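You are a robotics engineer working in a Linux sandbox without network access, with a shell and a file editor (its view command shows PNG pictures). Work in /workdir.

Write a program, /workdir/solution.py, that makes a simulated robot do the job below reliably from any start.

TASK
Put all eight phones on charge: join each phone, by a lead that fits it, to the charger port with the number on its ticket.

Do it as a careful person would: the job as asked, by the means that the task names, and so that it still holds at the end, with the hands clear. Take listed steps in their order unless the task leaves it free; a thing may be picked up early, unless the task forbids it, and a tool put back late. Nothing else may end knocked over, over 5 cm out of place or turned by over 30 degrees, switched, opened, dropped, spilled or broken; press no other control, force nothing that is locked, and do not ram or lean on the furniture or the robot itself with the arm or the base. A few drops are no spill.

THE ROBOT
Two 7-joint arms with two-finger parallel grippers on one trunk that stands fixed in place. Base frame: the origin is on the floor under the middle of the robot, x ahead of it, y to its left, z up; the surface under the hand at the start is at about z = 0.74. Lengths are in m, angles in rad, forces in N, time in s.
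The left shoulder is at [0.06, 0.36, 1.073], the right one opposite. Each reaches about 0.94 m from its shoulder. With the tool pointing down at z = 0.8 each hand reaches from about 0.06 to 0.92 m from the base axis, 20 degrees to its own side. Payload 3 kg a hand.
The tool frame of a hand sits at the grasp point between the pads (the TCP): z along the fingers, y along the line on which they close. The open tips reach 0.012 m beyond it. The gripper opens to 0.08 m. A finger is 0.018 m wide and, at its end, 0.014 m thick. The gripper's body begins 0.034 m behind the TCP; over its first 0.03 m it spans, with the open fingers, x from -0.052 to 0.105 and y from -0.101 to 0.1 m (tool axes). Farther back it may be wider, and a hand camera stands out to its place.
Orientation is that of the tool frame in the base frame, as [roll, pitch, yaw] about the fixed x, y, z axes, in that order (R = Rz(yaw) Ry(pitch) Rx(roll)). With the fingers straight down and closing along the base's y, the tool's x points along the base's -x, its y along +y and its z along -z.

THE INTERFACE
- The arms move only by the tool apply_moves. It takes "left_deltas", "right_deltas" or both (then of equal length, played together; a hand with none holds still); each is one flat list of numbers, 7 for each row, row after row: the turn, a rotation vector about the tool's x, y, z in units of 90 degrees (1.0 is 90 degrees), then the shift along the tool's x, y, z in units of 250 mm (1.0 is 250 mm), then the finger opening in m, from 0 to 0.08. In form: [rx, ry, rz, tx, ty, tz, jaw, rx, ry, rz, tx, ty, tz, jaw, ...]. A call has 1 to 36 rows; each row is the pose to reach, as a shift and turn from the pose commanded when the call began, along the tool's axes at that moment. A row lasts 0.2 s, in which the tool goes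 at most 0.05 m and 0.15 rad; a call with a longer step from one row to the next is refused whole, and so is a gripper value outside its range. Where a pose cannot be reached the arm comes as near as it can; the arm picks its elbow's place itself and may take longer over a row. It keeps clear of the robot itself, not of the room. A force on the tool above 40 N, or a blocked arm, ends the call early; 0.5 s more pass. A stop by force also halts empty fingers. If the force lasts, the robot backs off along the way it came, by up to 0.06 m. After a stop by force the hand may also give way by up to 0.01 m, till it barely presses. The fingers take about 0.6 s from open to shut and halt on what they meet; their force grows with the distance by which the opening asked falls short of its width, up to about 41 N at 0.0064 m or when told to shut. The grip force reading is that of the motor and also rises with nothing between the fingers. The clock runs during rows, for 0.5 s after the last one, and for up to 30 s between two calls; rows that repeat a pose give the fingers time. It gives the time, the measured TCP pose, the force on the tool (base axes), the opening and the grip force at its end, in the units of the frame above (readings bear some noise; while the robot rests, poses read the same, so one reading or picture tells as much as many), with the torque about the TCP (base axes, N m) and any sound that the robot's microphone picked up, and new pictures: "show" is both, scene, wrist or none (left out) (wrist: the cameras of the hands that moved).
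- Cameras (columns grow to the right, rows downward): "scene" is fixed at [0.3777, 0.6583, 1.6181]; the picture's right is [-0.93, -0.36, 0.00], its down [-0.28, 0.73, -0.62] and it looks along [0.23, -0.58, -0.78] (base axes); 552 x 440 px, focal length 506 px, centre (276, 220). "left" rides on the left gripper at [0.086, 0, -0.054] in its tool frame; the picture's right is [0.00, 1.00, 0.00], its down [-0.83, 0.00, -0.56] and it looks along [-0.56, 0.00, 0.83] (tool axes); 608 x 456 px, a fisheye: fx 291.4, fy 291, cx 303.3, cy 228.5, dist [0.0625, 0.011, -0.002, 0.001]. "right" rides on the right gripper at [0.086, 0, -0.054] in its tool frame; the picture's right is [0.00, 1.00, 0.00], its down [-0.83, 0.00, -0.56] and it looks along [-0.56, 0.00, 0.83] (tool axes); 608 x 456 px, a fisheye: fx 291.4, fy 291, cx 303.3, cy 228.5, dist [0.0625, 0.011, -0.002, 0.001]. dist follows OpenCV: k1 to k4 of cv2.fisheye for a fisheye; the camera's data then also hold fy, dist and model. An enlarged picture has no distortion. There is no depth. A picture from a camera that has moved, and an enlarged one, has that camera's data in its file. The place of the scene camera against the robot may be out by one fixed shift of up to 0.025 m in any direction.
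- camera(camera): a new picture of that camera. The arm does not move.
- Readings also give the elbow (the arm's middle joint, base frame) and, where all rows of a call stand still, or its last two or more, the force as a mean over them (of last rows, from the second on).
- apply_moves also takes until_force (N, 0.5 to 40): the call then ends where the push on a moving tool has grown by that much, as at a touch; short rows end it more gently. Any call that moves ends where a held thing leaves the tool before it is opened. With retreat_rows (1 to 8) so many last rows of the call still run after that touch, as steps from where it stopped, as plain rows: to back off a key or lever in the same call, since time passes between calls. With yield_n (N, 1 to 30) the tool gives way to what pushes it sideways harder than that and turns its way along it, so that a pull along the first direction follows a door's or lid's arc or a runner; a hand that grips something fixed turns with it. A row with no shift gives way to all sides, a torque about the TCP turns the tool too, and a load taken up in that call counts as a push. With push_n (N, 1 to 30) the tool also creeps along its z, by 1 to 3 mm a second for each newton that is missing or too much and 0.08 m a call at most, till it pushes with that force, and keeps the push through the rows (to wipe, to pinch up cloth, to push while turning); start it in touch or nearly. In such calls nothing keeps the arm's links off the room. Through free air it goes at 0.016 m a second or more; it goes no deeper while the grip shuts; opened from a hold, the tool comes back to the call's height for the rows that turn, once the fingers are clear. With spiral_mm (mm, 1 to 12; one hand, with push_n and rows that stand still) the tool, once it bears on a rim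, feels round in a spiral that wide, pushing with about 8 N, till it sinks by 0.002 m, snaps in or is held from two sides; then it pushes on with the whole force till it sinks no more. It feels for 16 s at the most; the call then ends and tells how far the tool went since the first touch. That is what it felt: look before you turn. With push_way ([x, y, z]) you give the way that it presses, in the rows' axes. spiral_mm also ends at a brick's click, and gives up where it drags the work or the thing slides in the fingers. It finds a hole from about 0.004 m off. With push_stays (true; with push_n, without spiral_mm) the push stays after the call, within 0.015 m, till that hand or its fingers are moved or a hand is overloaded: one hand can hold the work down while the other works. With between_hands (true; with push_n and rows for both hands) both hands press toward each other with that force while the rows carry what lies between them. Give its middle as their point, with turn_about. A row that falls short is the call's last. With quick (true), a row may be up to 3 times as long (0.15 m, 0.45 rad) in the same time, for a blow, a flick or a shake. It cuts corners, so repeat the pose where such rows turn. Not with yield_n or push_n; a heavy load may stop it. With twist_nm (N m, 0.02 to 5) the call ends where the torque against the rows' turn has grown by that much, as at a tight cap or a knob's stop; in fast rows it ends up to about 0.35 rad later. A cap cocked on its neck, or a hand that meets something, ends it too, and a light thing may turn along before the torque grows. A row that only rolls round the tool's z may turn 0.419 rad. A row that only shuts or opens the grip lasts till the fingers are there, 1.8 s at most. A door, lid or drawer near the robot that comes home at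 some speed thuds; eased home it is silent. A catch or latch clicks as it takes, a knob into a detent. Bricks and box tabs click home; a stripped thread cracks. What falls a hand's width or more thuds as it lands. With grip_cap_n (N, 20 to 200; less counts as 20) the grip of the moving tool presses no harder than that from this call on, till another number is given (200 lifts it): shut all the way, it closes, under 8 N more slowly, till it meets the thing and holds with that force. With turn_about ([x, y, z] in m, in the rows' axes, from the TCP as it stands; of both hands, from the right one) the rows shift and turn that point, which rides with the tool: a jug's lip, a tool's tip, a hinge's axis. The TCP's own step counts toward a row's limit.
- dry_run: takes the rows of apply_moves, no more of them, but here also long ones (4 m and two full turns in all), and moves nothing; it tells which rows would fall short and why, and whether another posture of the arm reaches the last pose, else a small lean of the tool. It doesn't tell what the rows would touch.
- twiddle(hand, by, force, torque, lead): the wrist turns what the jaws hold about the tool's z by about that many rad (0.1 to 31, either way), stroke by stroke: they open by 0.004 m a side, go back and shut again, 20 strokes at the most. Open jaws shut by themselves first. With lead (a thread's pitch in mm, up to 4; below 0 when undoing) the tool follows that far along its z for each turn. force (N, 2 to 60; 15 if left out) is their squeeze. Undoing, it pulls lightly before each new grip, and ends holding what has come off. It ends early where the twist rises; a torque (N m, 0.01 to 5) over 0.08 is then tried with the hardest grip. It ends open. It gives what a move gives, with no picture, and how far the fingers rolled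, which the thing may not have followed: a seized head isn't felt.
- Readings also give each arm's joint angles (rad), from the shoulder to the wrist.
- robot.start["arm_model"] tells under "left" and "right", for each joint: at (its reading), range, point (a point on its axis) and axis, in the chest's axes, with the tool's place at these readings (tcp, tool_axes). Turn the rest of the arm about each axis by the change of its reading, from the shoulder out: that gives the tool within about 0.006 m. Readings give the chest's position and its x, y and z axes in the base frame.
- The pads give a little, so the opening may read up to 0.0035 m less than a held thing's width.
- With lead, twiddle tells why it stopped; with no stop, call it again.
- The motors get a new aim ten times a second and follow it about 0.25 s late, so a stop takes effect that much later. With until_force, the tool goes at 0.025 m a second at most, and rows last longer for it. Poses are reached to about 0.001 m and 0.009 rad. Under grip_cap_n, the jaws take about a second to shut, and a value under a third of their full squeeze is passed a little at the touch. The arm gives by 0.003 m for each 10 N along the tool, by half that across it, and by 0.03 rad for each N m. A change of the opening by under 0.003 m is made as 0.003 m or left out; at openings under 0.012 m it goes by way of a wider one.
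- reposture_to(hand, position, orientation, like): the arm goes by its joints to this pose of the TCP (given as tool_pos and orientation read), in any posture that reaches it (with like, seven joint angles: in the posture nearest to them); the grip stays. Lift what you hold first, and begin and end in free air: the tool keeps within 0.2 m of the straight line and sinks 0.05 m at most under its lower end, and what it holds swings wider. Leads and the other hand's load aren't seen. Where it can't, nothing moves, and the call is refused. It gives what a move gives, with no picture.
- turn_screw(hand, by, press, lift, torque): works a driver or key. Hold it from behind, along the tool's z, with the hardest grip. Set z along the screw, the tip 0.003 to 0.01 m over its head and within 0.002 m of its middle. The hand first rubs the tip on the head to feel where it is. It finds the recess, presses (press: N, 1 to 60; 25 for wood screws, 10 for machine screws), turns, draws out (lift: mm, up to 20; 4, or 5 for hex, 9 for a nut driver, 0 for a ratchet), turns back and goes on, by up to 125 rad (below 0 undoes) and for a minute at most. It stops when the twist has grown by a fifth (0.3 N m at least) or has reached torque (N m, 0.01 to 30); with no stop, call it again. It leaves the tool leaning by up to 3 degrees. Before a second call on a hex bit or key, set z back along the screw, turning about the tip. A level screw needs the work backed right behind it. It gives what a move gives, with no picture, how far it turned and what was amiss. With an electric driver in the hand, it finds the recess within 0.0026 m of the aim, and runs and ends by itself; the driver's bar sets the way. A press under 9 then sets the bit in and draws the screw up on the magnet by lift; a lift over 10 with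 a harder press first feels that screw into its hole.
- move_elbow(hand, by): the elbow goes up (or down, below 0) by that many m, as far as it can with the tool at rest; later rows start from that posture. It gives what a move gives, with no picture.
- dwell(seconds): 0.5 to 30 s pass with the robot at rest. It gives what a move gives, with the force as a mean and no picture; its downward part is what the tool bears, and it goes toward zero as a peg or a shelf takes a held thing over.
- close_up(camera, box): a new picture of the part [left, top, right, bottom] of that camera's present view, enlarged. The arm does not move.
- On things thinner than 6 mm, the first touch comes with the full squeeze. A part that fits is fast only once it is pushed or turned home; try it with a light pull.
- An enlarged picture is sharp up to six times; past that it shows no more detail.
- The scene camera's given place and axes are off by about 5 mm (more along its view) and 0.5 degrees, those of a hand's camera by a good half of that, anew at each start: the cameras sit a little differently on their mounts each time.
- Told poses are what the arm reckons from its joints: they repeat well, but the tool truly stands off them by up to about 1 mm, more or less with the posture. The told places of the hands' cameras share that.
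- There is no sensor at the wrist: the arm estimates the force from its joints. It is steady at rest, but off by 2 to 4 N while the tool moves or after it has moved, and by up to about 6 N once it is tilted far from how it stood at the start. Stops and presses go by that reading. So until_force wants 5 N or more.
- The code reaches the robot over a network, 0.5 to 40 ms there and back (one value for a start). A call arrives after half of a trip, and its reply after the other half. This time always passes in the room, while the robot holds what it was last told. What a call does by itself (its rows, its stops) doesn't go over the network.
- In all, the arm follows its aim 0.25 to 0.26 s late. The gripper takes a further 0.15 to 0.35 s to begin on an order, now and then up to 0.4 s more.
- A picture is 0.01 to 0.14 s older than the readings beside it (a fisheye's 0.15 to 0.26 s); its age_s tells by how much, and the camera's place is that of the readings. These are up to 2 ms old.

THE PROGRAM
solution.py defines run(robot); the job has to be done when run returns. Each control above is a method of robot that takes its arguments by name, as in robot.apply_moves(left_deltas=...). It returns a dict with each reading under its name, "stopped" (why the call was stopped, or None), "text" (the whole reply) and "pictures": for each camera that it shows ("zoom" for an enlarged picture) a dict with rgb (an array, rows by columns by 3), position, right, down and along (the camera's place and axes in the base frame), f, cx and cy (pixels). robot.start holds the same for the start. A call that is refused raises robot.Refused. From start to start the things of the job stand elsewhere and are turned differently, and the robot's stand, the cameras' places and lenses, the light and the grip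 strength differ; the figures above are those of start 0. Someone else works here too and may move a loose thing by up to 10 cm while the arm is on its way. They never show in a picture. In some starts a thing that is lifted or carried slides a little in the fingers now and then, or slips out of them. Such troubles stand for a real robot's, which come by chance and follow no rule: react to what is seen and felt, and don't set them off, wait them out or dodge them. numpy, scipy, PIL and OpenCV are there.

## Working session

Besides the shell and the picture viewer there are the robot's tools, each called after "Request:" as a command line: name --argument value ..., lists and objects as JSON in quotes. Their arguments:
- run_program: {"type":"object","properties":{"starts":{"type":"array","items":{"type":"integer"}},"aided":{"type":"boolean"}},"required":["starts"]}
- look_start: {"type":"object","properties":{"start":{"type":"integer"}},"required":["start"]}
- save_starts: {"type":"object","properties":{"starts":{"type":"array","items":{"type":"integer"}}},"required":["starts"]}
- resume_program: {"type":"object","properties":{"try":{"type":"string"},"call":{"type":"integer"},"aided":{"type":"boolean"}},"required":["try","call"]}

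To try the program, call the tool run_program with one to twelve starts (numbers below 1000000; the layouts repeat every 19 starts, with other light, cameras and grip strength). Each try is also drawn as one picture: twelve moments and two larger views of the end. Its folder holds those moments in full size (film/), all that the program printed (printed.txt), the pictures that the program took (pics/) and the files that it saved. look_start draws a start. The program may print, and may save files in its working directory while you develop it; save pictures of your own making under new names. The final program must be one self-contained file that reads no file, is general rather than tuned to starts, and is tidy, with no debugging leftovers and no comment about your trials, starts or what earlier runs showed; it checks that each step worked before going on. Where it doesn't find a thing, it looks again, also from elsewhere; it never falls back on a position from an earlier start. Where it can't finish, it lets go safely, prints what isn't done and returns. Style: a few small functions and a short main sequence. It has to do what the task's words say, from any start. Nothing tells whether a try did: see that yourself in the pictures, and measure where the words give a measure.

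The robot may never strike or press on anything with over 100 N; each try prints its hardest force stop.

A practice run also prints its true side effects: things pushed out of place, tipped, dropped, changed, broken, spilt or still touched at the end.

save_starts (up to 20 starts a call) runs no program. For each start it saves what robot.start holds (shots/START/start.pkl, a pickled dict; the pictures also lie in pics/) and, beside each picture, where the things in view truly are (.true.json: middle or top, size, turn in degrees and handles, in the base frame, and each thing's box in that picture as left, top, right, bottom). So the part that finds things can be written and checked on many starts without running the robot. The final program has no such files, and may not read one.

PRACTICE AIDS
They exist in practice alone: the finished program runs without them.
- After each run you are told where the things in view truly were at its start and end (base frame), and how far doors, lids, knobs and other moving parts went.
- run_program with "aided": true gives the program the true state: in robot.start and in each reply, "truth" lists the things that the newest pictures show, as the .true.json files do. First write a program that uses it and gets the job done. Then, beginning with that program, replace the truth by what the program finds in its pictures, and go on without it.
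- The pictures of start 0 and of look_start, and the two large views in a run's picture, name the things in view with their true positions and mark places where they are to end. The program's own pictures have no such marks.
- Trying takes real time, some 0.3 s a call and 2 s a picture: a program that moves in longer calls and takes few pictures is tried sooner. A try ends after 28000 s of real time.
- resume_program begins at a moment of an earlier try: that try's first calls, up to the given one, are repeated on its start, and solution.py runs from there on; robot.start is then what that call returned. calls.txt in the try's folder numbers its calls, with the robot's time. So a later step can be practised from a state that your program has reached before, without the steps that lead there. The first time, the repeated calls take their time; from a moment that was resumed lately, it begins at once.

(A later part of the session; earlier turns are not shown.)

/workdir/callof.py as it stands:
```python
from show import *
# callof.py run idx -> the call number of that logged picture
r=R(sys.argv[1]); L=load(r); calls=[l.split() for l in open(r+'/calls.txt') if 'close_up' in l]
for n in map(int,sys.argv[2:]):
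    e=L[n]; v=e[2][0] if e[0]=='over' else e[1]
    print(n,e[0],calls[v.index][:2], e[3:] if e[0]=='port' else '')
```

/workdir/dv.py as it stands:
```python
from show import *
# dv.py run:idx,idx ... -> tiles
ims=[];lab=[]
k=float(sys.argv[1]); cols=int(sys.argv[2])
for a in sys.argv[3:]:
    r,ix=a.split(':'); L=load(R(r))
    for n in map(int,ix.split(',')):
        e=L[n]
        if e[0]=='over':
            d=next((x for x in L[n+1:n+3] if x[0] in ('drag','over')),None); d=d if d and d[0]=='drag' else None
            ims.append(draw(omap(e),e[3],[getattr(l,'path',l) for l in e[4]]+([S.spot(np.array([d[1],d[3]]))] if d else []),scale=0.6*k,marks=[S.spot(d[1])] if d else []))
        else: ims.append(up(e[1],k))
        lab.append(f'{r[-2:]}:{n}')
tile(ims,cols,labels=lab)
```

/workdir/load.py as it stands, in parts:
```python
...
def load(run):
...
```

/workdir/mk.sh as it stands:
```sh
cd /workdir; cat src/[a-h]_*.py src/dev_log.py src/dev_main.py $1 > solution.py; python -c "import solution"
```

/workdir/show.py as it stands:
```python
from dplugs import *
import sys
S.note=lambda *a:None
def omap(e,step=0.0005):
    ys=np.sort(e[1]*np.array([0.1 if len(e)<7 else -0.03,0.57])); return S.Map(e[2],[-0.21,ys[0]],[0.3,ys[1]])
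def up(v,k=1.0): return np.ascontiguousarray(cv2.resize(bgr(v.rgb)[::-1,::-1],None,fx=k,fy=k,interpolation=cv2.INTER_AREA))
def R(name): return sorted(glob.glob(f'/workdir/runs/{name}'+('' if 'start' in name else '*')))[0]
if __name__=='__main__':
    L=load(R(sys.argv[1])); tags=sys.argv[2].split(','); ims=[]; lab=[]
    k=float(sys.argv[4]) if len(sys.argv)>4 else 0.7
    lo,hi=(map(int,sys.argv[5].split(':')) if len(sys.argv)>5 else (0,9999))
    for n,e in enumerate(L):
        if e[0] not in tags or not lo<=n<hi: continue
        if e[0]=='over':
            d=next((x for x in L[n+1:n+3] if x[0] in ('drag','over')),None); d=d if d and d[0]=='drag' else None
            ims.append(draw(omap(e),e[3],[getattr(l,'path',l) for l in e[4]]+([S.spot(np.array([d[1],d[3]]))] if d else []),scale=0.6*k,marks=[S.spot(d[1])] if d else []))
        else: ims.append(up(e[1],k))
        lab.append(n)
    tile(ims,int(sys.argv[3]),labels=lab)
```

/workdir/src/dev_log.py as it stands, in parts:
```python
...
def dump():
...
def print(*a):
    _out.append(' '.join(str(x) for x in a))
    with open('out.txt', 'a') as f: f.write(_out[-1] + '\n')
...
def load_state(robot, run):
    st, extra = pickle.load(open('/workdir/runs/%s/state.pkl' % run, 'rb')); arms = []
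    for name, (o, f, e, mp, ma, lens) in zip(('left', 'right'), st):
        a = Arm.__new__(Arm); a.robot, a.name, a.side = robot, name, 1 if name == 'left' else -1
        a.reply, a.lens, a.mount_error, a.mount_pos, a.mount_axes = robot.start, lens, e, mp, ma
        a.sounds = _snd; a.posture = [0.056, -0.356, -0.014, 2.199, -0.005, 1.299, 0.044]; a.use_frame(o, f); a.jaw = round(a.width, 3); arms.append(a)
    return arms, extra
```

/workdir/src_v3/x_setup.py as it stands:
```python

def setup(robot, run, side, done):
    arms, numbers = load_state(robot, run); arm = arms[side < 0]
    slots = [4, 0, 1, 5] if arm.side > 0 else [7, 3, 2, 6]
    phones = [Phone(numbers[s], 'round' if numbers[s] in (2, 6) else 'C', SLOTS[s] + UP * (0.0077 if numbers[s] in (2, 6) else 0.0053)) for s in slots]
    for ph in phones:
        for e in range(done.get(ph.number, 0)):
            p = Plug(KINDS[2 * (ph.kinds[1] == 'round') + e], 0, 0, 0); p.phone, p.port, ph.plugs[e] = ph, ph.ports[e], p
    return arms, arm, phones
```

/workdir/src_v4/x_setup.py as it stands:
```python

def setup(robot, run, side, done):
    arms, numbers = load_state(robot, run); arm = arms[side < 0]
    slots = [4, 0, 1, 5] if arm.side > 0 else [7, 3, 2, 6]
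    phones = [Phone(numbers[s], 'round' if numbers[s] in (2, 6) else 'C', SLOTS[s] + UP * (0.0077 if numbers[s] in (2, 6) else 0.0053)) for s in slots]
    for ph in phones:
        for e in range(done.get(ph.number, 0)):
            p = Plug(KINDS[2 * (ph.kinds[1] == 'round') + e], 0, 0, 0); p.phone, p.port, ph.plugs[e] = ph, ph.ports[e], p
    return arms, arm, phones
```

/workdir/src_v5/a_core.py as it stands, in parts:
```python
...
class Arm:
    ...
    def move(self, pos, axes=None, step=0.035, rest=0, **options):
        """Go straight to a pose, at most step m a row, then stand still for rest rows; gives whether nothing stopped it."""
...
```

View /workdir/view/t.png

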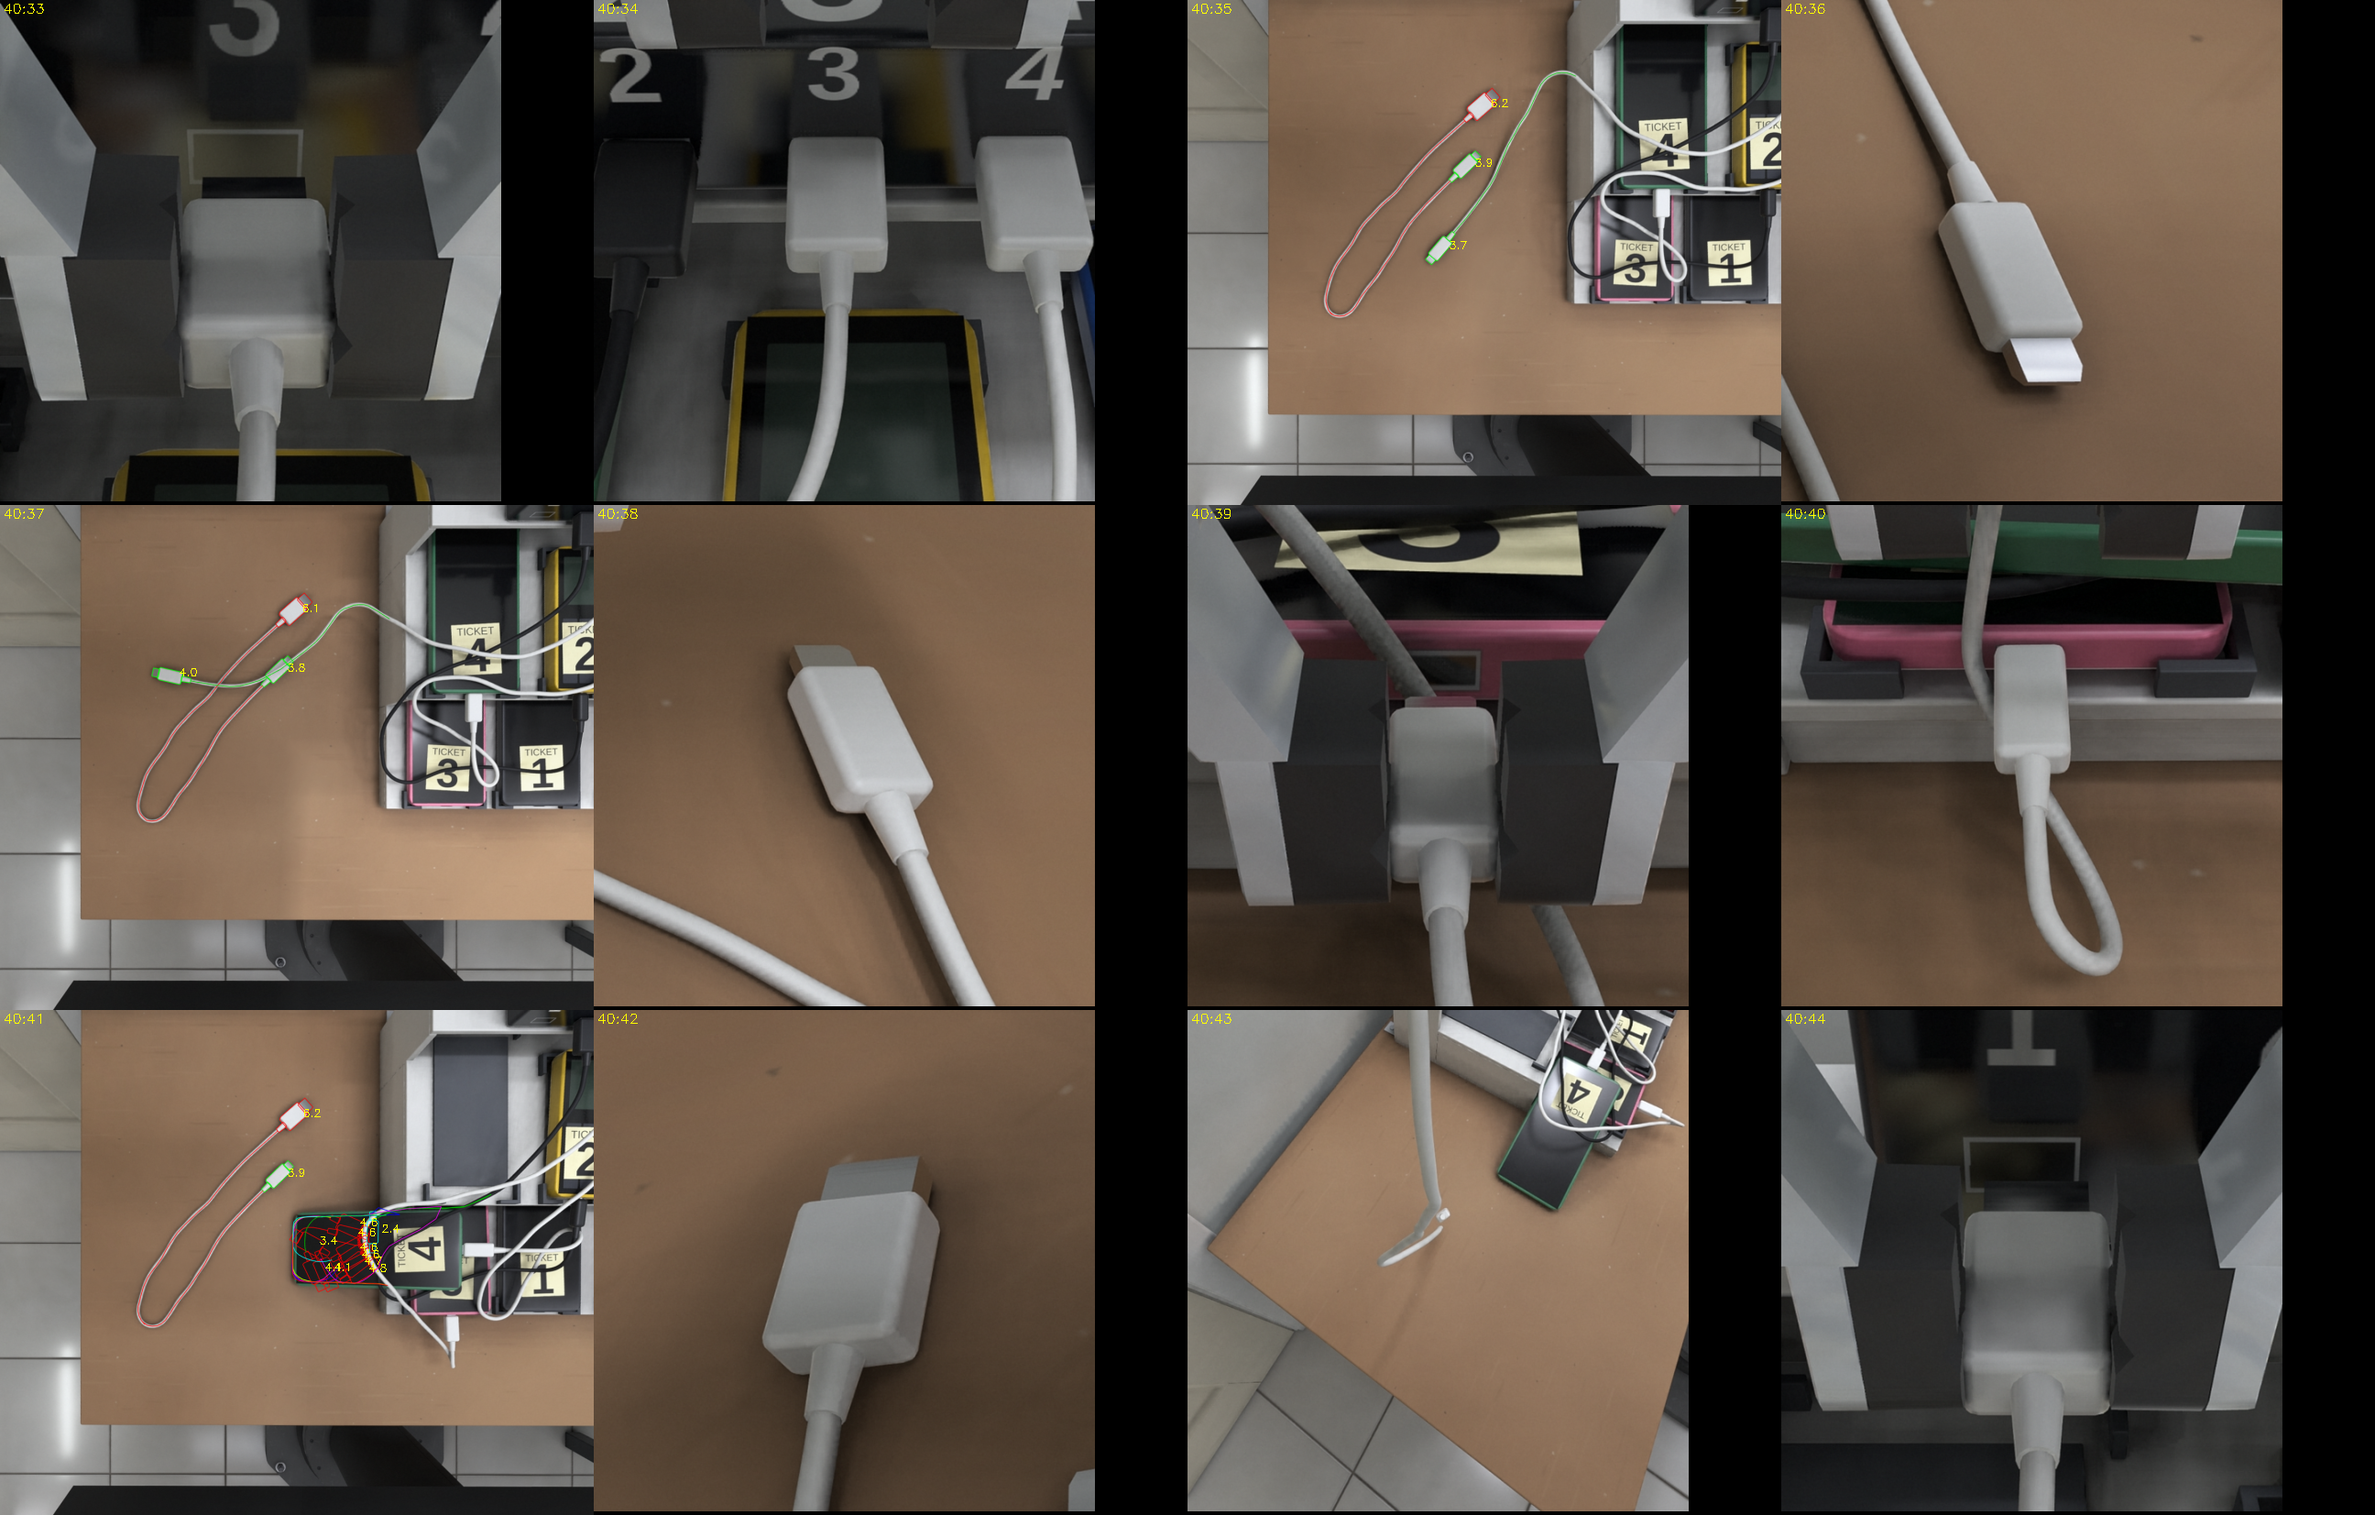

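```bash
cd /workdir; python lg.py 044_start35 | cut -c1-400 | tail -8; python - <<'E'
from show import *
L=load(R('044_start35'))
print([(n,e[0]) for n,e in enumerate(L) if 108<n<130])
E
grep -n -B12 -A8 thud runs/044_start35/out.txt | cut -c1-200; awk '$2>940 && $2<975' runs/044_start35/calls.txt | cut -c1-150 | head -40
```

```text
#88 t716 AC,Ar GRIP(0.20,-0.29,-0.15) A sk-0.4 low2.2 w15.1 h0.12-0.4 #91 L0.6 s-0.8 NO24:-0.3 #93 L1.0 s-0.3 NO24:-0.1 #95 L2.0 s-0.4 NO24:0.4 H hw8.4 rw15.4 #99 L3.4 s-1.3 NO24:-1.1 #101 L4.0 s-1. IN80
#103 t820 A*C,Ar GRIP(0.11,-0.36,-1.01) C low1.4 w10.8 #105 L-0.6 s-0.3 IN81
#107 t856 Ar PULL(0.23,-0.19,0.05) c7 -0.03,-0.23>-0.08,-0.46 cw0.0 | no grip on the cable alone
#109 t874 Ar PULL(0.22,-0.19,0.04) c19 -0.03,-0.23>-0.08,-0.46 cw0.0 | no grip on the cable alone
#111 t891 Ar START(0.22,-0.20,0.04) | fetch back [False, False] cw2.4 h0.2-0.38 put
#113 t926 A!-,Ar GRIP(0.15,-0.35,0.1) A s0.52 w15.4 h0.12-0.4 #116 L3.6 s-0.2 NO24:0.3 #118 L4.6 | !! 961.9 right [ 0.191  -0.0475  0.1433] None ['heard: thud'] s0.7 NO24:2.7 NO33:9. #120 L-0.4 s6.6 NO24:7.1 NO33:9.6 H hw8.9 rw15.4 #124 L-7.6 s14.2 NO24:15.1 #126 L-7.6 s16.1 NO24:17.1 #128 L-7.0 s13.6 NO24:13.8 | the A plug for ticket 6 did not snap in put
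#130 t1066 A-,Ar GRIP(0.08,-0.36,-0.85) A p-0.13 s0.53 w15.4 h0.12-0.4 #133 L5.4 s3.3 NO24:4.4 IN60
#135 t1110 A-,A*r GRIP(0.09,-0.40,-1.2) r s0.40 w8.9 #137 L0.4 s4.2 IN61 | All eight phones are on charge.
[(109, 'over'), (110, 'drag'), (111, 'over'), (112, 'hang'), (113, 'over'), (114, 'pair'), (115, 'hang'), (116, 'port'), (117, 'stuck'), (118, 'port'), (119, 'stuck'), (120, 'port'), (121, 'stuck'), (122, 'g'), (123, 'g'), (124, 'port'), (125, 'stuck'), (126, 'port'), (127, 'stuck'), (128, 'port'), (129, 'stuck')]
253-#113 leads 926 [('A!-', 20), ('Ar', 5)] 3
254-choices 0.0 1.5 6.5
255-choices 0.0 0.0 0.0
256-way grip ['grip', 'grip', 'start over'] 0 [ 0.1478 -0.3481  0.004 ] 0.1
257-close A 1 at [ 0.1479 -0.3481  0.0061] d [0.1 0.  2.1] hd 0.11 yaw 0.10 roll -0.00 pitch -0.02 low 1.3 score 0.52 [0.52, 0.52, 0.52, 0.52]
258-down [-0.1 -0.7  0.3] False depth 4.0
259-width 15.4 of 16.0
260-hang (0.12-0.4j)
261-#116 port lift 3.6 0.0154
262-push 9 True [-0.2  0.3 -0.4] []
263-push 24 True [0.3 0.3 0.2] []
264-#118 port lift 4.6 0.0151
265:  !! 961.9 right [ 0.191  -0.0475  0.1433] None ['heard: thud']
266:push 9 True [ 0.7 -0.2  0.3] ['heard: thud']
267:push 24 True [ 2.7 -0.6 -0.3] ['heard: thud']
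268:push 33 False [ 9.  -0.8 -2.8] ['heard: thud']
269-#120 port lift -0.4 0.0151
270:push 9 True [ 6.6 -0.2  0.3] ['heard: thud']
271:push 24 True [ 7.1  0.9 -0. ] ['heard: thud']
272:push 33 False [ 9.6  0.1 -2.7] ['heard: thud']
273-helper [-0.3 -0.1  0.3] False roll -0.00
274-helper width 8.9
275-turned [ 0.4  0.7 -1.6] width 3.5
276-regripped 15.4
277-#124 port lift -7.6 0.0154
278:push 9 True [14.2 -0.2  0.5] ['heard: thud']
279:push 24 False [15.1 -0.6  0.6] ['heard: thud']
280-#126 port lift -7.6 0.0154
281:push 9 False [16.1 -0.8 -1.5] ['heard: thud']
282:push 24 False [17.1 -0.8 -1.8] ['heard: thud']
283-#128 port lift -7.0 0.0154
284:push 9 True [13.6 -0.4  0.3] ['heard: thud']
285:push 24 False [13.8 -0.3  0.4] ['heard: thud']
286-the A plug for ticket 6 did not snap in; looking again
287-put (0.08-0.36j) -0.5 0.0
288-#130 leads 1066 [('A-', 23), ('Ar', 7)] 3
289-choices 0.0 1.5 6.5
290-choices 0.0 0.0 0.0
291-way grip ['grip', 'grip', 'start over'] 0 [ 0.0801 -0.3576  0.004 ] -0.85
292-close A 1 at [ 0.0804 -0.3566  0.0054] d [0.2 1.  1.4] hd -0.84 yaw -0.85 roll -0.00 pitch -0.13 low 1.0 score 0.53 [0.53, 0.53, 0.53, 0.53]
293-down [ 0.2 -0.1  0.5] False depth 4.0
294-width 15.4 of 16.0
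295-hang (0.12-0.4j)
296-#133 port lift 5.4 0.0154
297:push 9 True [ 3.3 -0.6  0.3] ['heard: thud']
298:push 24 True [ 4.4 -0.7  0.2] ['heard: thud']
299:push 33 False [11.9 -0.9 -1. ] ['heard: thud', 'heard: snap']
300-== in 6 0 1106
301-#135 leads 1110 [('A-', 24), ('A*r', 25)] 2
302-choices 0.0 1.5 6.5
303-way grip ['grip', 'grip', 'start over'] 0 [ 0.0903 -0.3958  0.0047] -1.2
304-close round 1 at [ 0.0907 -0.3947  0.0048] d [0.4 1.2 0.1] hd -1.19 yaw -1.20 roll 0.04 pitch -0.00 low 0.6 score 0.40 [0.39, 0.39]
305-down [-0.4 -0.7  0.1] False depth 4.2
306-width 8.9 of 9.8
307-#137 port lift 0.4 0.0089
308:push 9 True [ 4.2 -0.8 -0.3] ['heard: thud']
309:push 24 True [ 8.6 -0.6 -0.1] ['heard: thud', 'heard: snap']
310-== in 6 1 1141
311-check 5 0 0.27 [ 0.     -0.0002  0.0002]
312-seated 0.36 0.18
313-check 5 1 0.02 [ 0.     -0.001  -0.0016]
314-seated 0.05 0.06
315-check 7 0 0.25 [0.     0.0014 0.0004]
316-seated 0.3 0.17
317-check 7 1 0.36 [ 0.      0.0011 -0.0001]
664 941.5 s apply_moves
665 945.9 s apply_moves
666 945.9 s close_up
667 950.4 s apply_moves
668 951.1 s apply_moves
669 952.9 s apply_moves
670 952.9 s close_up
671 953.9 s apply_moves
672 955.7 s apply_moves
673 958.1 s apply_moves
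674 958.1 s close_up
675 959.6 s apply_moves
676 960.7 s apply_moves
677 960.8 s close_up
678 961.9 s apply_moves
679 963.9 s apply_moves
680 966.6 s apply_moves
681 970.4 s apply_moves
682 970.4 s close_up
683 972.5 s apply_moves
684 973.7 s apply_moves
685 973.8 s close_up
686 974.7 s apply_moves
```

```bash
cd /workdir; python dv.py 0.8 4 044_start35:111,112,113,115,116,117,118,119,120,121,130,133
```

```text
(no output)
```

View /workdir/view/t.png

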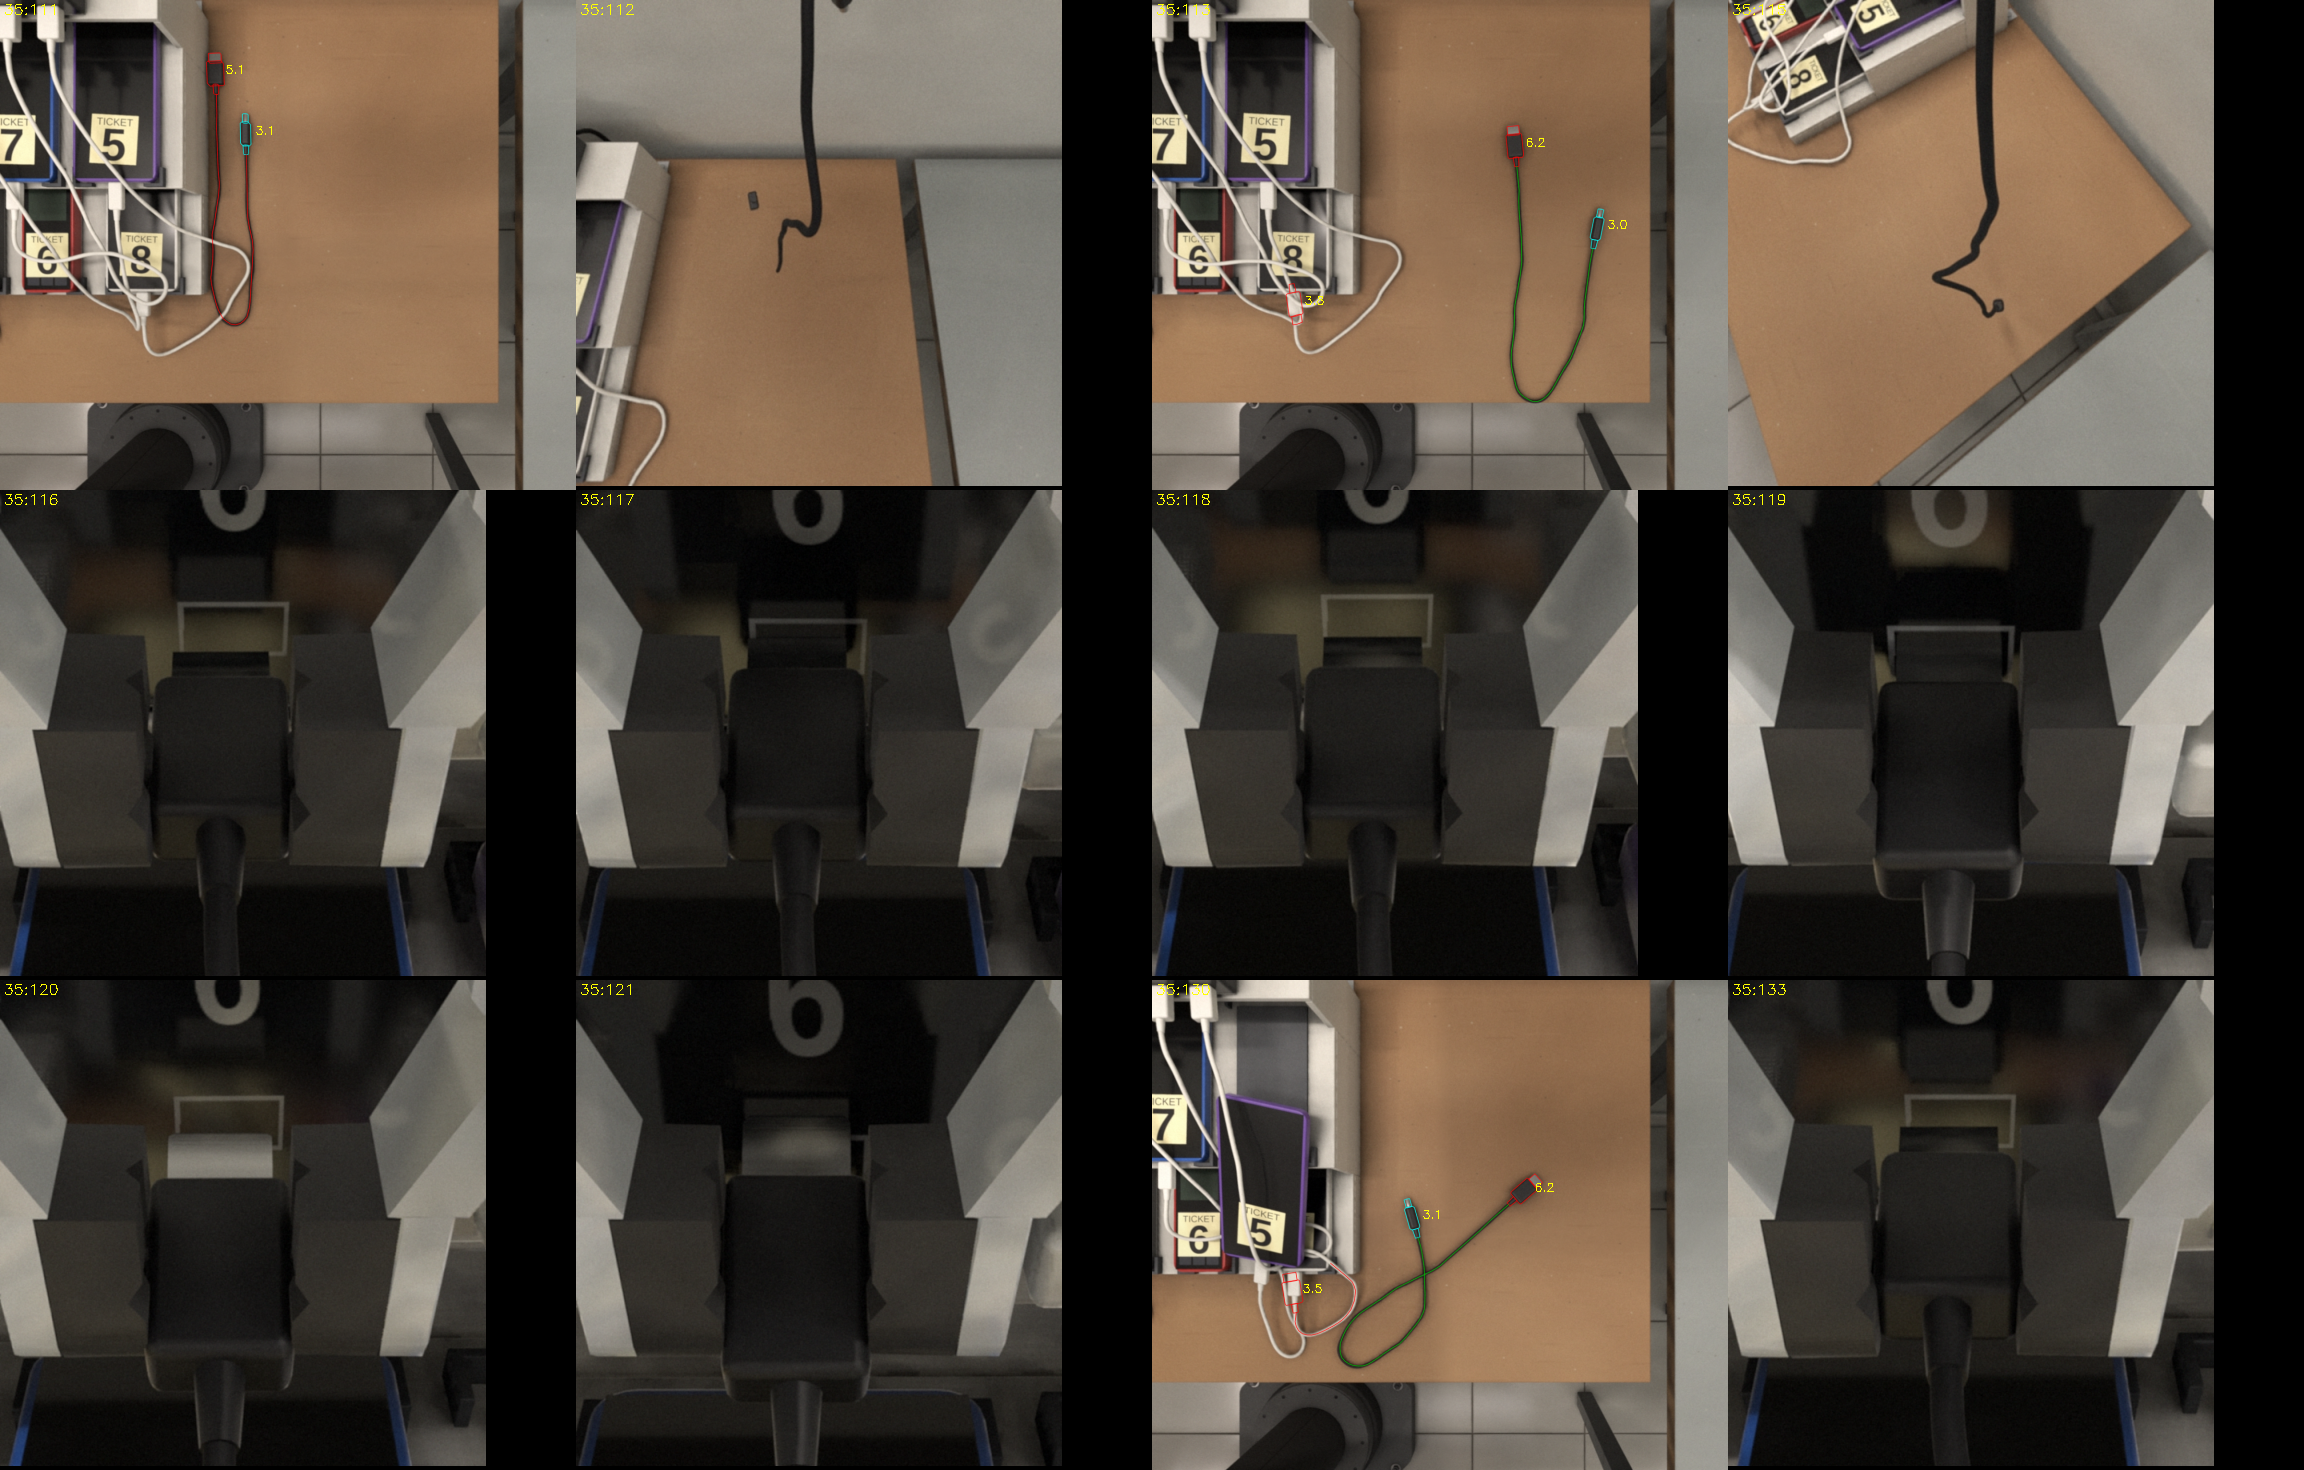

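```bash
cd /workdir; python dv.py 1.6 2 044_start35:112,115
```

```text
(no output)
```

View /workdir/view/t.png

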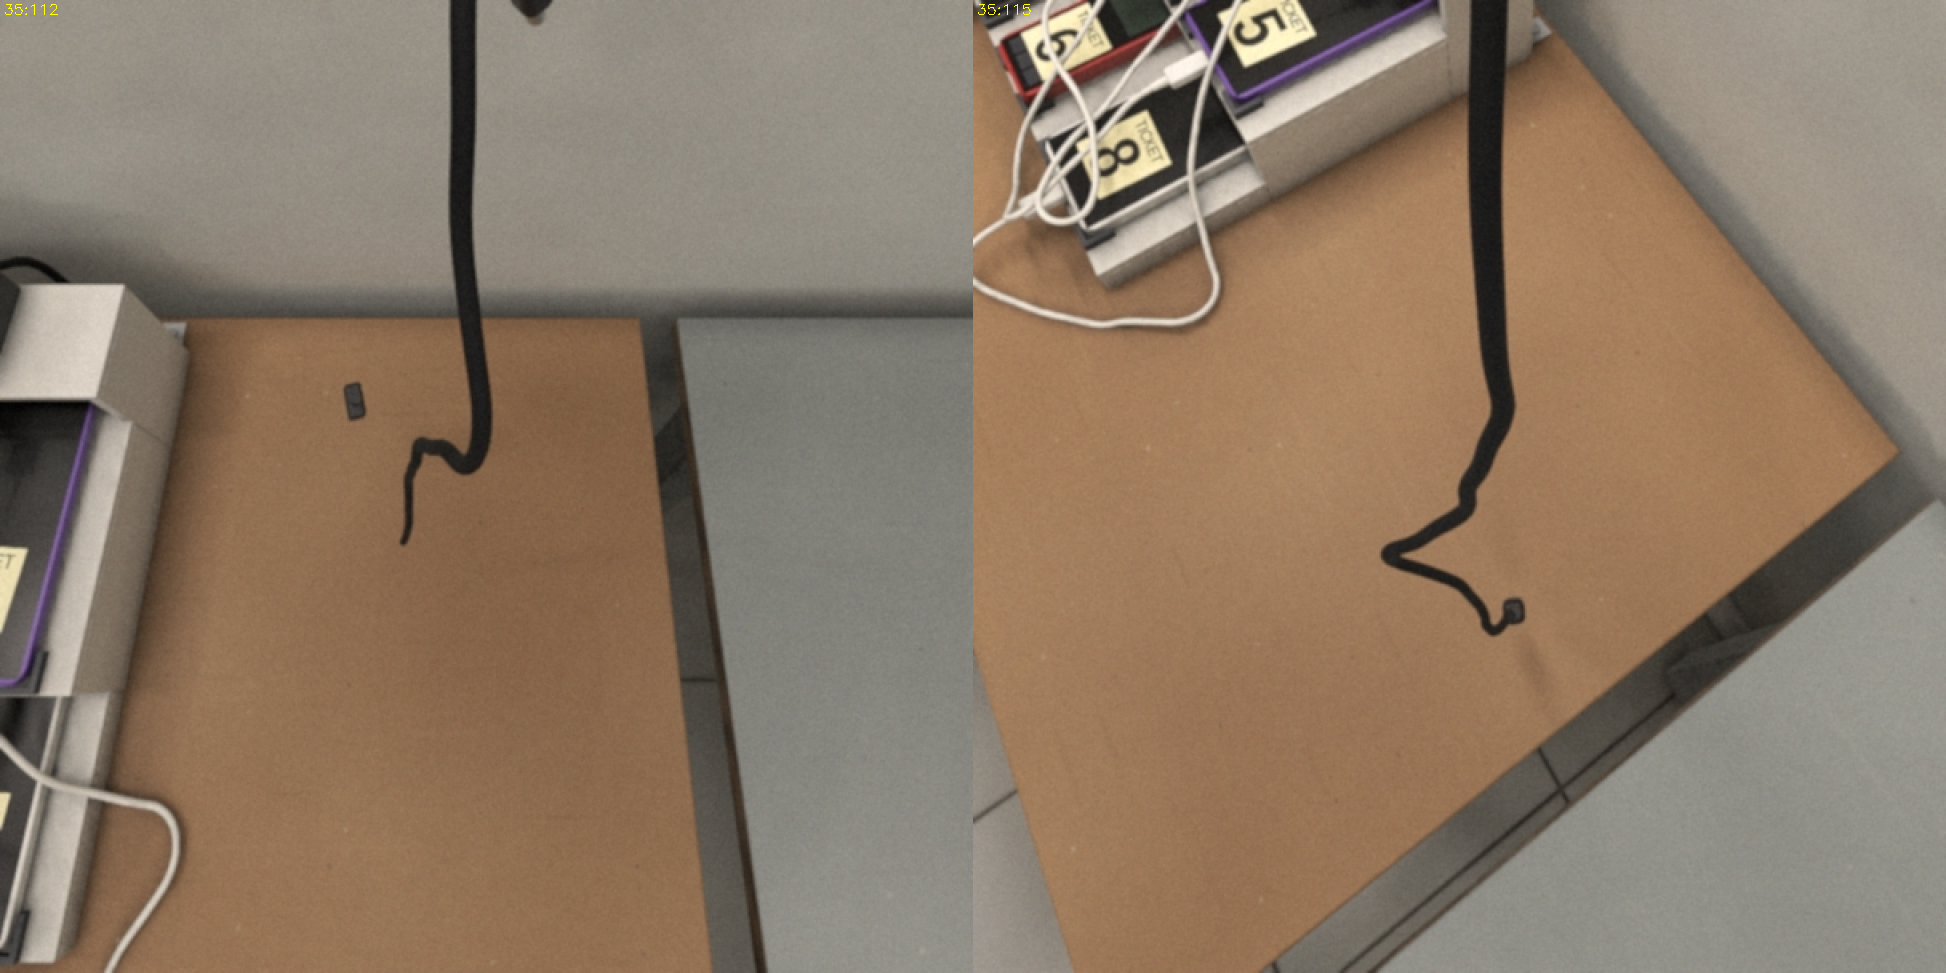

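```bash
cd /workdir; python lg.py 044_start37 | cut -c1-420; grep -n '!!' runs/044_start*/out.txt | cut -c1-220
```

```text
##### 044_start37

#8 t78 AC,AC,AC,Ar GRIP(0.23,0.31,-0.31) A w15.3 h0.18+0.41 #11 L0.0 s2.5 NO24:4.9 IN40
#13 t124 AC,AC,A*C,Ar PULL(0.13,0.38,1.71) c1 0.14,0.33>0.14,0.28 cw1.7
#15 t146 AC,AC,A*C!,Ar GRIP(0.12,0.32,1.9) C r0.94 w6.1 H hw6.1 rw11.2 #19 L-1.8 s2.4 IN41
#21 t216 AC,AC,Ar GRIP(0.10,0.43,-0.48) A s0.51 w15.3 h0.17+0.41 #24 L3.2 s1.7 IN20
#26 t259 AC,AC,A*r PULL(0.13,0.38,1.96) c1 0.14,0.34>0.14,0.28 cw2.0
#28 t282 AC,AC,A*r GRIP(0.13,0.33,1.71) r r1.54 s0.38 w8.8 #30 L0.0 s3.5 IN21
#32 t320 AC,AC GRIP(0.10,0.37,-0.09) A w15.3 h0.13+0.4 #35 L-0.6 s-0.3 IN30
#37 t361 AC,A*C GRIP(0.08,0.36,1.99) C sk-0.2 w11.2 #39 L3.2 s-1.2 NO24:1.2 #41 L3.8 SWEEP s-1.7 NO24:-0.9 #44 L3.0 SWEEP s-0.4 NO24:3.9 IN31
#47 t432 AC PULL(0.17,0.24,-0.56) c1 0.11,0.28>0.10,0.36 cw2.0
#49 t453 AC GRIP(0.15,0.29,-1.04) A w15.3 h0.12+0.4 #52 L-1.4 s1.8 IN10
#54 t495 A*C GRIP(0.09,0.41,1.9) C r0.22 w11.2 #56 L1.6 s-1.4 NO24:-1. #58 L1.8 SWEEP s-1. NO24:-0.8 #61 L2.2 SWEEP s-0.7 NO24:-0.2 H hw6.5 rw11.2 #66 L1.2 s-0.3 NO24:0.2 #68 L1.0 SWEEP s0.7 IN11
#80 t625 AC,AC,AC,Ar GRIP(0.16,-0.33,-0.16) A w15.3 h0.12-0.39 #83 L-0.2 s4. IN50
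#85 t668 AC,AC,A*C,Ar GRIP(0.09,-0.37,-1.55) C w11.2 #87 L0.0 s4.4 IN51
#89 t707 AC,AC,Ar GRIP(0.12,-0.42,-0.09) A w15.3 h0.12-0.4 #92 L-0.4 s3.9 IN70
#94 t749 AC,A*C!,Ar GRIP(0.09,-0.40,-1.48) C r1.37 w6.1 H hw6.1 rw11.2 #98 L0.6 s2.5 IN71
#100 t819 AC,Ar PULL(0.25,-0.25,-0.01) c16 0.06,-0.29>-0.08,-0.46 cw2.0
#102 t843 AC,Ar GRIP(0.07,-0.26,0.8) A dn3.3 w15.0 h0.12-0.4 #105 L1.6 s1.4 IN80
#107 t884 A*C!,Ar GRIP(0.09,-0.44,-1.52) C r1.57 w6.1 H hw6.1 rw11.2 #111 L0.8 s3.1 IN81
#113 t953 Ar PULL(0.19,-0.23,0.01) c2 0.02,-0.23>-0.08,-0.36 cw2.0
#115 t975 Ar GRIP(0.07,-0.28,0.56) A s0.57 w15.3 h0.12-0.4 #118 L5.0 s2. NO24:4.1 NO33:8.2 #120 L0.0 s2.8 IN60
#122 t1029 A*r GRIP(0.10,-0.39,-1.5) r r-0.13 s0.36 w11.6 | again 11.6 #124 L-5.8 s3.1 NO24:9.1 NO33:17.2 | reseat [0.  0.7 0.4] 0.0507 | drawn [-0.7  1.2  0.3] #127 L1.2 SWEEP s16.7 NO24:17. | reseat [-0.4  0.6  0.3] 0.0503 | drawn [-0.9  1.1  0.3] #131 L0.2 SWEEP s17. NO24:17.1 | !! 1170.8 right [ 0.05   -0.3293  0.2007] None ['heard: thud'] | reseat [-0.3  0.7 -0.2] 0.0496 | drawn [-0.5  1.2 -0.2] H hw0.0 | the ot
#136 t1225 A-,A-,A-,A-,A-,A*r GRIP(0.07,-0.36,-0.3) r s0.37 w8.8 #138 L-1.2 s5.8 IN61 | All eight phones are on charge.
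runs/044_start35/out.txt:265:  !! 961.9 right [ 0.191  -0.0475  0.1433] None ['heard: thud']
runs/044_start37/out.txt:298:  !! 1170.8 right [ 0.05   -0.3293  0.2007] None ['heard: thud']
runs/044_start38/out.txt:64:  !! 261.6 left [0.1834 0.1123 0.1441] None ['heard: pop']
runs/044_start38/out.txt:98:  !! 377.4 left [0.1834 0.1123 0.1441] None ['heard: pop']
runs/044_start39/out.txt:130:  !! 555.3 left [0.1096 0.3909 0.4996] None ['heard: pop']
runs/044_start39/out.txt:266:  !! 977.3 right [ 0.1825 -0.0801  0.1439] None ['heard: pop']
runs/044_start39/out.txt:295:  !! 1065.8 right [ 0.1828 -0.0796  0.1448] None ['heard: pop']
runs/044_start39/out.txt:313:  !! 1112.7 right [ 0.1825 -0.0802  0.1448] None ['heard: pop']
runs/044_start39/out.txt:331:  !! 1158.2 right [ 0.1834 -0.0805  0.1445] None ['heard: pop']
runs/044_start39/out.txt:350:  !! 1203.5 right [ 0.1832 -0.0799  0.144 ] None ['heard: pop']
runs/044_start39/out.txt:369:  !! 1250.1 right [ 0.1828 -0.08    0.144 ] None ['heard: pop']
runs/044_start39/out.txt:388:  !! 1294.3 right [ 0.1834 -0.0805  0.144 ] None ['heard: pop']
runs/044_start39/out.txt:419:  !! 1383.8 right [ 0.1828 -0.0802  0.1439] None ['heard: pop']
```

```bash
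cd /workdir; python callof.py 044_start40 37 38 39 40 41; awk '$2>322 && $2<364' runs/044_start40/calls.txt | cut -c1-150 | tr '\n' ';'; grep -n -A14 '^#37 ' runs/044_start40/out.txt | cut -c1-200; cat src/x_setup.py src/x_exp21.py; ls runs/044_start40/pics | head -5; cat runs/044_start40/pics/$(ls runs/044_start40/pics | grep json | sed -n 30p)
```

```text
37 over ['232', '324.4'] 
38 pair ['238', '331.4'] 
39 port ['250', '346.9'] (array([-0.0342,  0.1321,  0.0379]), array([[-1.    ,  0.0031, -0.002 ],
       [ 0.0031,  1.    , -0.0016],
       [ 0.002 , -0.0016, -1.    ]]), array([-0.0073, -0.    ,  0.0085]), None)
40 done ['256', '356.3'] 
41 over ['260', '361.6'] 
230 323.6 s apply_moves;231 324.3 s apply_moves;232 324.4 s close_up;233 324.4 s close_up;234 324.4 s close_up;235 324.4 s close_up;236 329.8 s apply_moves;237 331.4 s apply_moves;238 331.4 s close_up;239 332.9 s apply_moves;240 333.0 s close_up;241 334.8 s apply_moves;242 336.2 s apply_moves;243 337.9 s apply_moves;244 339.1 s apply_moves;245 340.0 s apply_moves;246 341.1 s apply_moves;247 343.9 s apply_moves;248 345.2 s apply_moves;249 346.9 s apply_moves;250 346.9 s close_up;251 347.9 s apply_moves;252 349.2 s apply_moves;253 353.5 s apply_moves;254 355.2 s apply_moves;255 356.3 s apply_moves;256 356.3 s close_up;257 357.9 s apply_moves;258 360.8 s apply_moves;259 361.5 s apply_moves;260 361.6 s close_up;261 361.6 s close_up;262 361.6 s close_up;263 361.6 s close_up;84:#37 leads 324 [('AC', -3), ('A*C', 28)] 3
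85-choices 2.0 0.0 6.0
86-way grip ['grip', 'grip', 'start over'] 0 [0.1271 0.3978 0.0035] 1.35
87-close C 0 at [0.127  0.398  0.0041] d [-0.   0.3  0.6] hd 1.35 yaw 1.35 roll 0.02 pitch -0.05 low 0.3 score 0.88 [0.88, 0.88, 0.7, 0.7]
88-down [-0.3 -0.5  0.1] False depth 3.4
89-width 11.2 of 12.1
90-#39 port lift 0.0 0.0112
91-push 9 True [-3.2 -0.2 -0. ] []
92-push 24 True [ 5.6  0.6 -0.1] ['heard: snap, thud']
93-== in 3 1 356
94-#41 leads 362 [('AC', -3), ('Ar', 38), ('Ar', 39), ('Ar', 43), ('A-', 31), ('A-', 33), ('A-', 32), ('A-', 30)] 12
95-choices 0.0 0.0 0.0
96-choices 4.7 1.5 15.5
97-choices 6.6 1.5 21.2
98-choices 9.5 1.5 30.0

def setup(robot, run, side, done):
    arms, numbers = load_state(robot, run); arm = arms[side < 0]
    slots = [4, 5, 0, 1] if arm.side > 0 else [7, 6, 3, 2]
    phones = [Phone(numbers[s], 'round' if numbers[s] in (2, 6) else 'C', SLOTS[s] + UP * (0.0077 if numbers[s] in (2, 6) else 0.0053)) for s in slots]
    for ph in phones:
        for e in range(done.get(ph.number, 0)): ph.seated[e] = True
    return arms, arm, phones

def run(robot):
    arms, numbers = load_state(robot, '030_start32'); arm, helper = arms; arm.jaw = 0
    port = np.array([0.1, 0.0433, 0.0819]); phone = Phone(2, 'round', port)
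    hold = Hold(KINDS[3], np.array([-0.0068, 0, 0.0074]), 0.0, 0.0, False)
    try:
        for n in range(12):     # displace the phone on purpose
            axes = tool_axes(0, 0)
            at_mouth = port + np.array([0, 0.7, 2.3]) / 1e3 - axes @ (hold.middle - [BODY + 0.009, 0, 0])
            arm.go(at_mouth - [0.009, 0, 0], axes, step=0.003); arm.go(at_mouth - [0.003, 0, 0], axes, step=0.003)
            arm.move(at_mouth + [0.018, 0, 0], axes, until_force=24, step=0.001)
            print(n, (1e3 * (arm.pos - at_mouth)).round(1), arm.heard('snap'))
            if (arm.pos - at_mouth)[0] > 0.014: break
            arm.move(arm.pos - [0.022, 0, 0], step=0.002, rest=1); arm.heard('pop')
        arm.move(at_mouth - [0.012, 0, 0], axes, step=0.003)
        plug_in(arm, helper, hold, phone, 1); rackview(arm)
    except Failed as f: print(f)
    finally: dump()
000_left.json
000_left.png
000_right.json
000_right.png
000_scene.json
{"position": [0.4436, 0.4404, 0.8538], "right": [0.2512, 0.9679, -0.0003], "down": [0.802, -0.208, 0.56], "along": [0.542, -0.1409, -0.8285], "f": 1062.4, "cx": 285.5, "cy": 249.9, "age_s": 0.182}
```

```bash
cd /workdir; for d in runs/0{15,20,26,28,30,44}_*; do [ -f $d/out.txt ] && { n=$(grep -c '== in' $d/out.txt); l=$(grep -n -m1 thud $d/out.txt | cut -c1-160); echo "$d ins=$n $l"; }; done
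```

```text
runs/015_start19 ins=9 26:  !! 103.3 left [0.1102 0.2935 0.0696] None ['heard: thud, thud']
runs/015_start20 ins=9 
runs/015_start21 ins=5 
runs/015_start22 ins=6 
runs/020_start0 ins=8 
runs/020_start1 ins=8 
runs/020_start3 ins=5 72:  !! 327.3 left [0.1103 0.3347 0.3905] None ['heard: thud']
runs/020_start5 ins=6 
runs/026_start0 ins=16 
runs/026_start19 ins=10 121:  !! 493.4 left [-0.1042  0.4759  0.3583] None ['heard: thud']
runs/026_start2 ins=18 
runs/026_start3 ins=17 77:  !! 362.3 left [0.0488 0.3502 0.1805] None ['heard: thud']
runs/026_start5 ins=7 149:  !! 637.6 left [-0.0993  0.4594  0.056 ] None ['heard: thud']
runs/026_start7 ins=11 43:  !! 217.7 left [0.0504 0.3599 0.1801] None ['heard: thud']
runs/028_start1 ins=7 
runs/028_start11 ins=7 
runs/028_start2 ins=2 103:  !! 436.9 right [ 0.1212 -0.0994  0.3602] None ['heard: thud']
runs/028_start6 ins=8 
runs/030_start23 ins=16 
runs/030_start24 ins=10 134:  !! 958.0 left [0.0591 0.2008 0.2004] None ['heard: thud, thud']
runs/030_start25 ins=2 
runs/030_start26 ins=14 
runs/030_start27 ins=6 
runs/030_start28 ins=17 97:push True [9.7 0.9 0.1] [-7.  3.  2.] ['heard: snap, thud']
runs/030_start29 ins=1 
runs/030_start30 ins=12 365:push True [7.6 1.2 0.3] [-3.  1.  1.] ['heard: snap, thud']
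runs/030_start31 ins=15 
runs/030_start32 ins=14 
runs/030_start33 ins=3 
runs/030_start34 ins=16 
runs/044_start35 ins=16 265:  !! 961.9 right [ 0.191  -0.0475  0.1433] None ['heard: thud']
runs/044_start36 ins=16 
runs/044_start37 ins=16 298:  !! 1170.8 right [ 0.05   -0.3293  0.2007] None ['heard: thud']
runs/044_start38 ins=14 
runs/044_start39 ins=19 
runs/044_start40 ins=16 92:push 24 True [ 5.6  0.6 -0.1] ['heard: snap, thud']
```

```bash
cd /workdir; cat > src/x_exp22.py <<'E'

def scene_zoom(arm, points):
    pic = arm.robot.camera(camera='scene')['pictures']['scene'] if not hasattr(arm, 'scn') else arm.scn
    arm.scn = pic
    p = (np.asarray(points) @ arm.frame.T + arm.origin - pic['position']) @ np.array([pic['right'], pic['down'], pic['along']]).T
    px = p[:, :2] / p[:, 2:] * pic['f'] + [pic['cx'], pic['cy']]
    arm.robot.close_up(camera='scene', box=[*px.min(0).tolist(), *px.max(0).tolist()])

def run(robot):
    arms, numbers = load_state(robot, '044_start40'); arm, helper = arms; arm.jaw = 0
    box = [[x, y, z] for x, z in ((-0.09, 0), (0.25, 0.14)) for y in (0, 0.22)]
    try:
        scene_zoom(arm, box)
        start = arm.pos.copy()
        for n in range(1, 11):
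            arm.move(start + [0.0015 * n, 0, 0], until_force=24, step=0.001)
            print(n, (1e3 * (arm.pos - start)).round(1), arm.force.round(1), arm.sounds)
            scene_zoom(arm, box)
    except Failed as f: print(f)
    finally: dump()
E
sh mk.sh "src/x_exp22.py"
```

```text
(no output)
```

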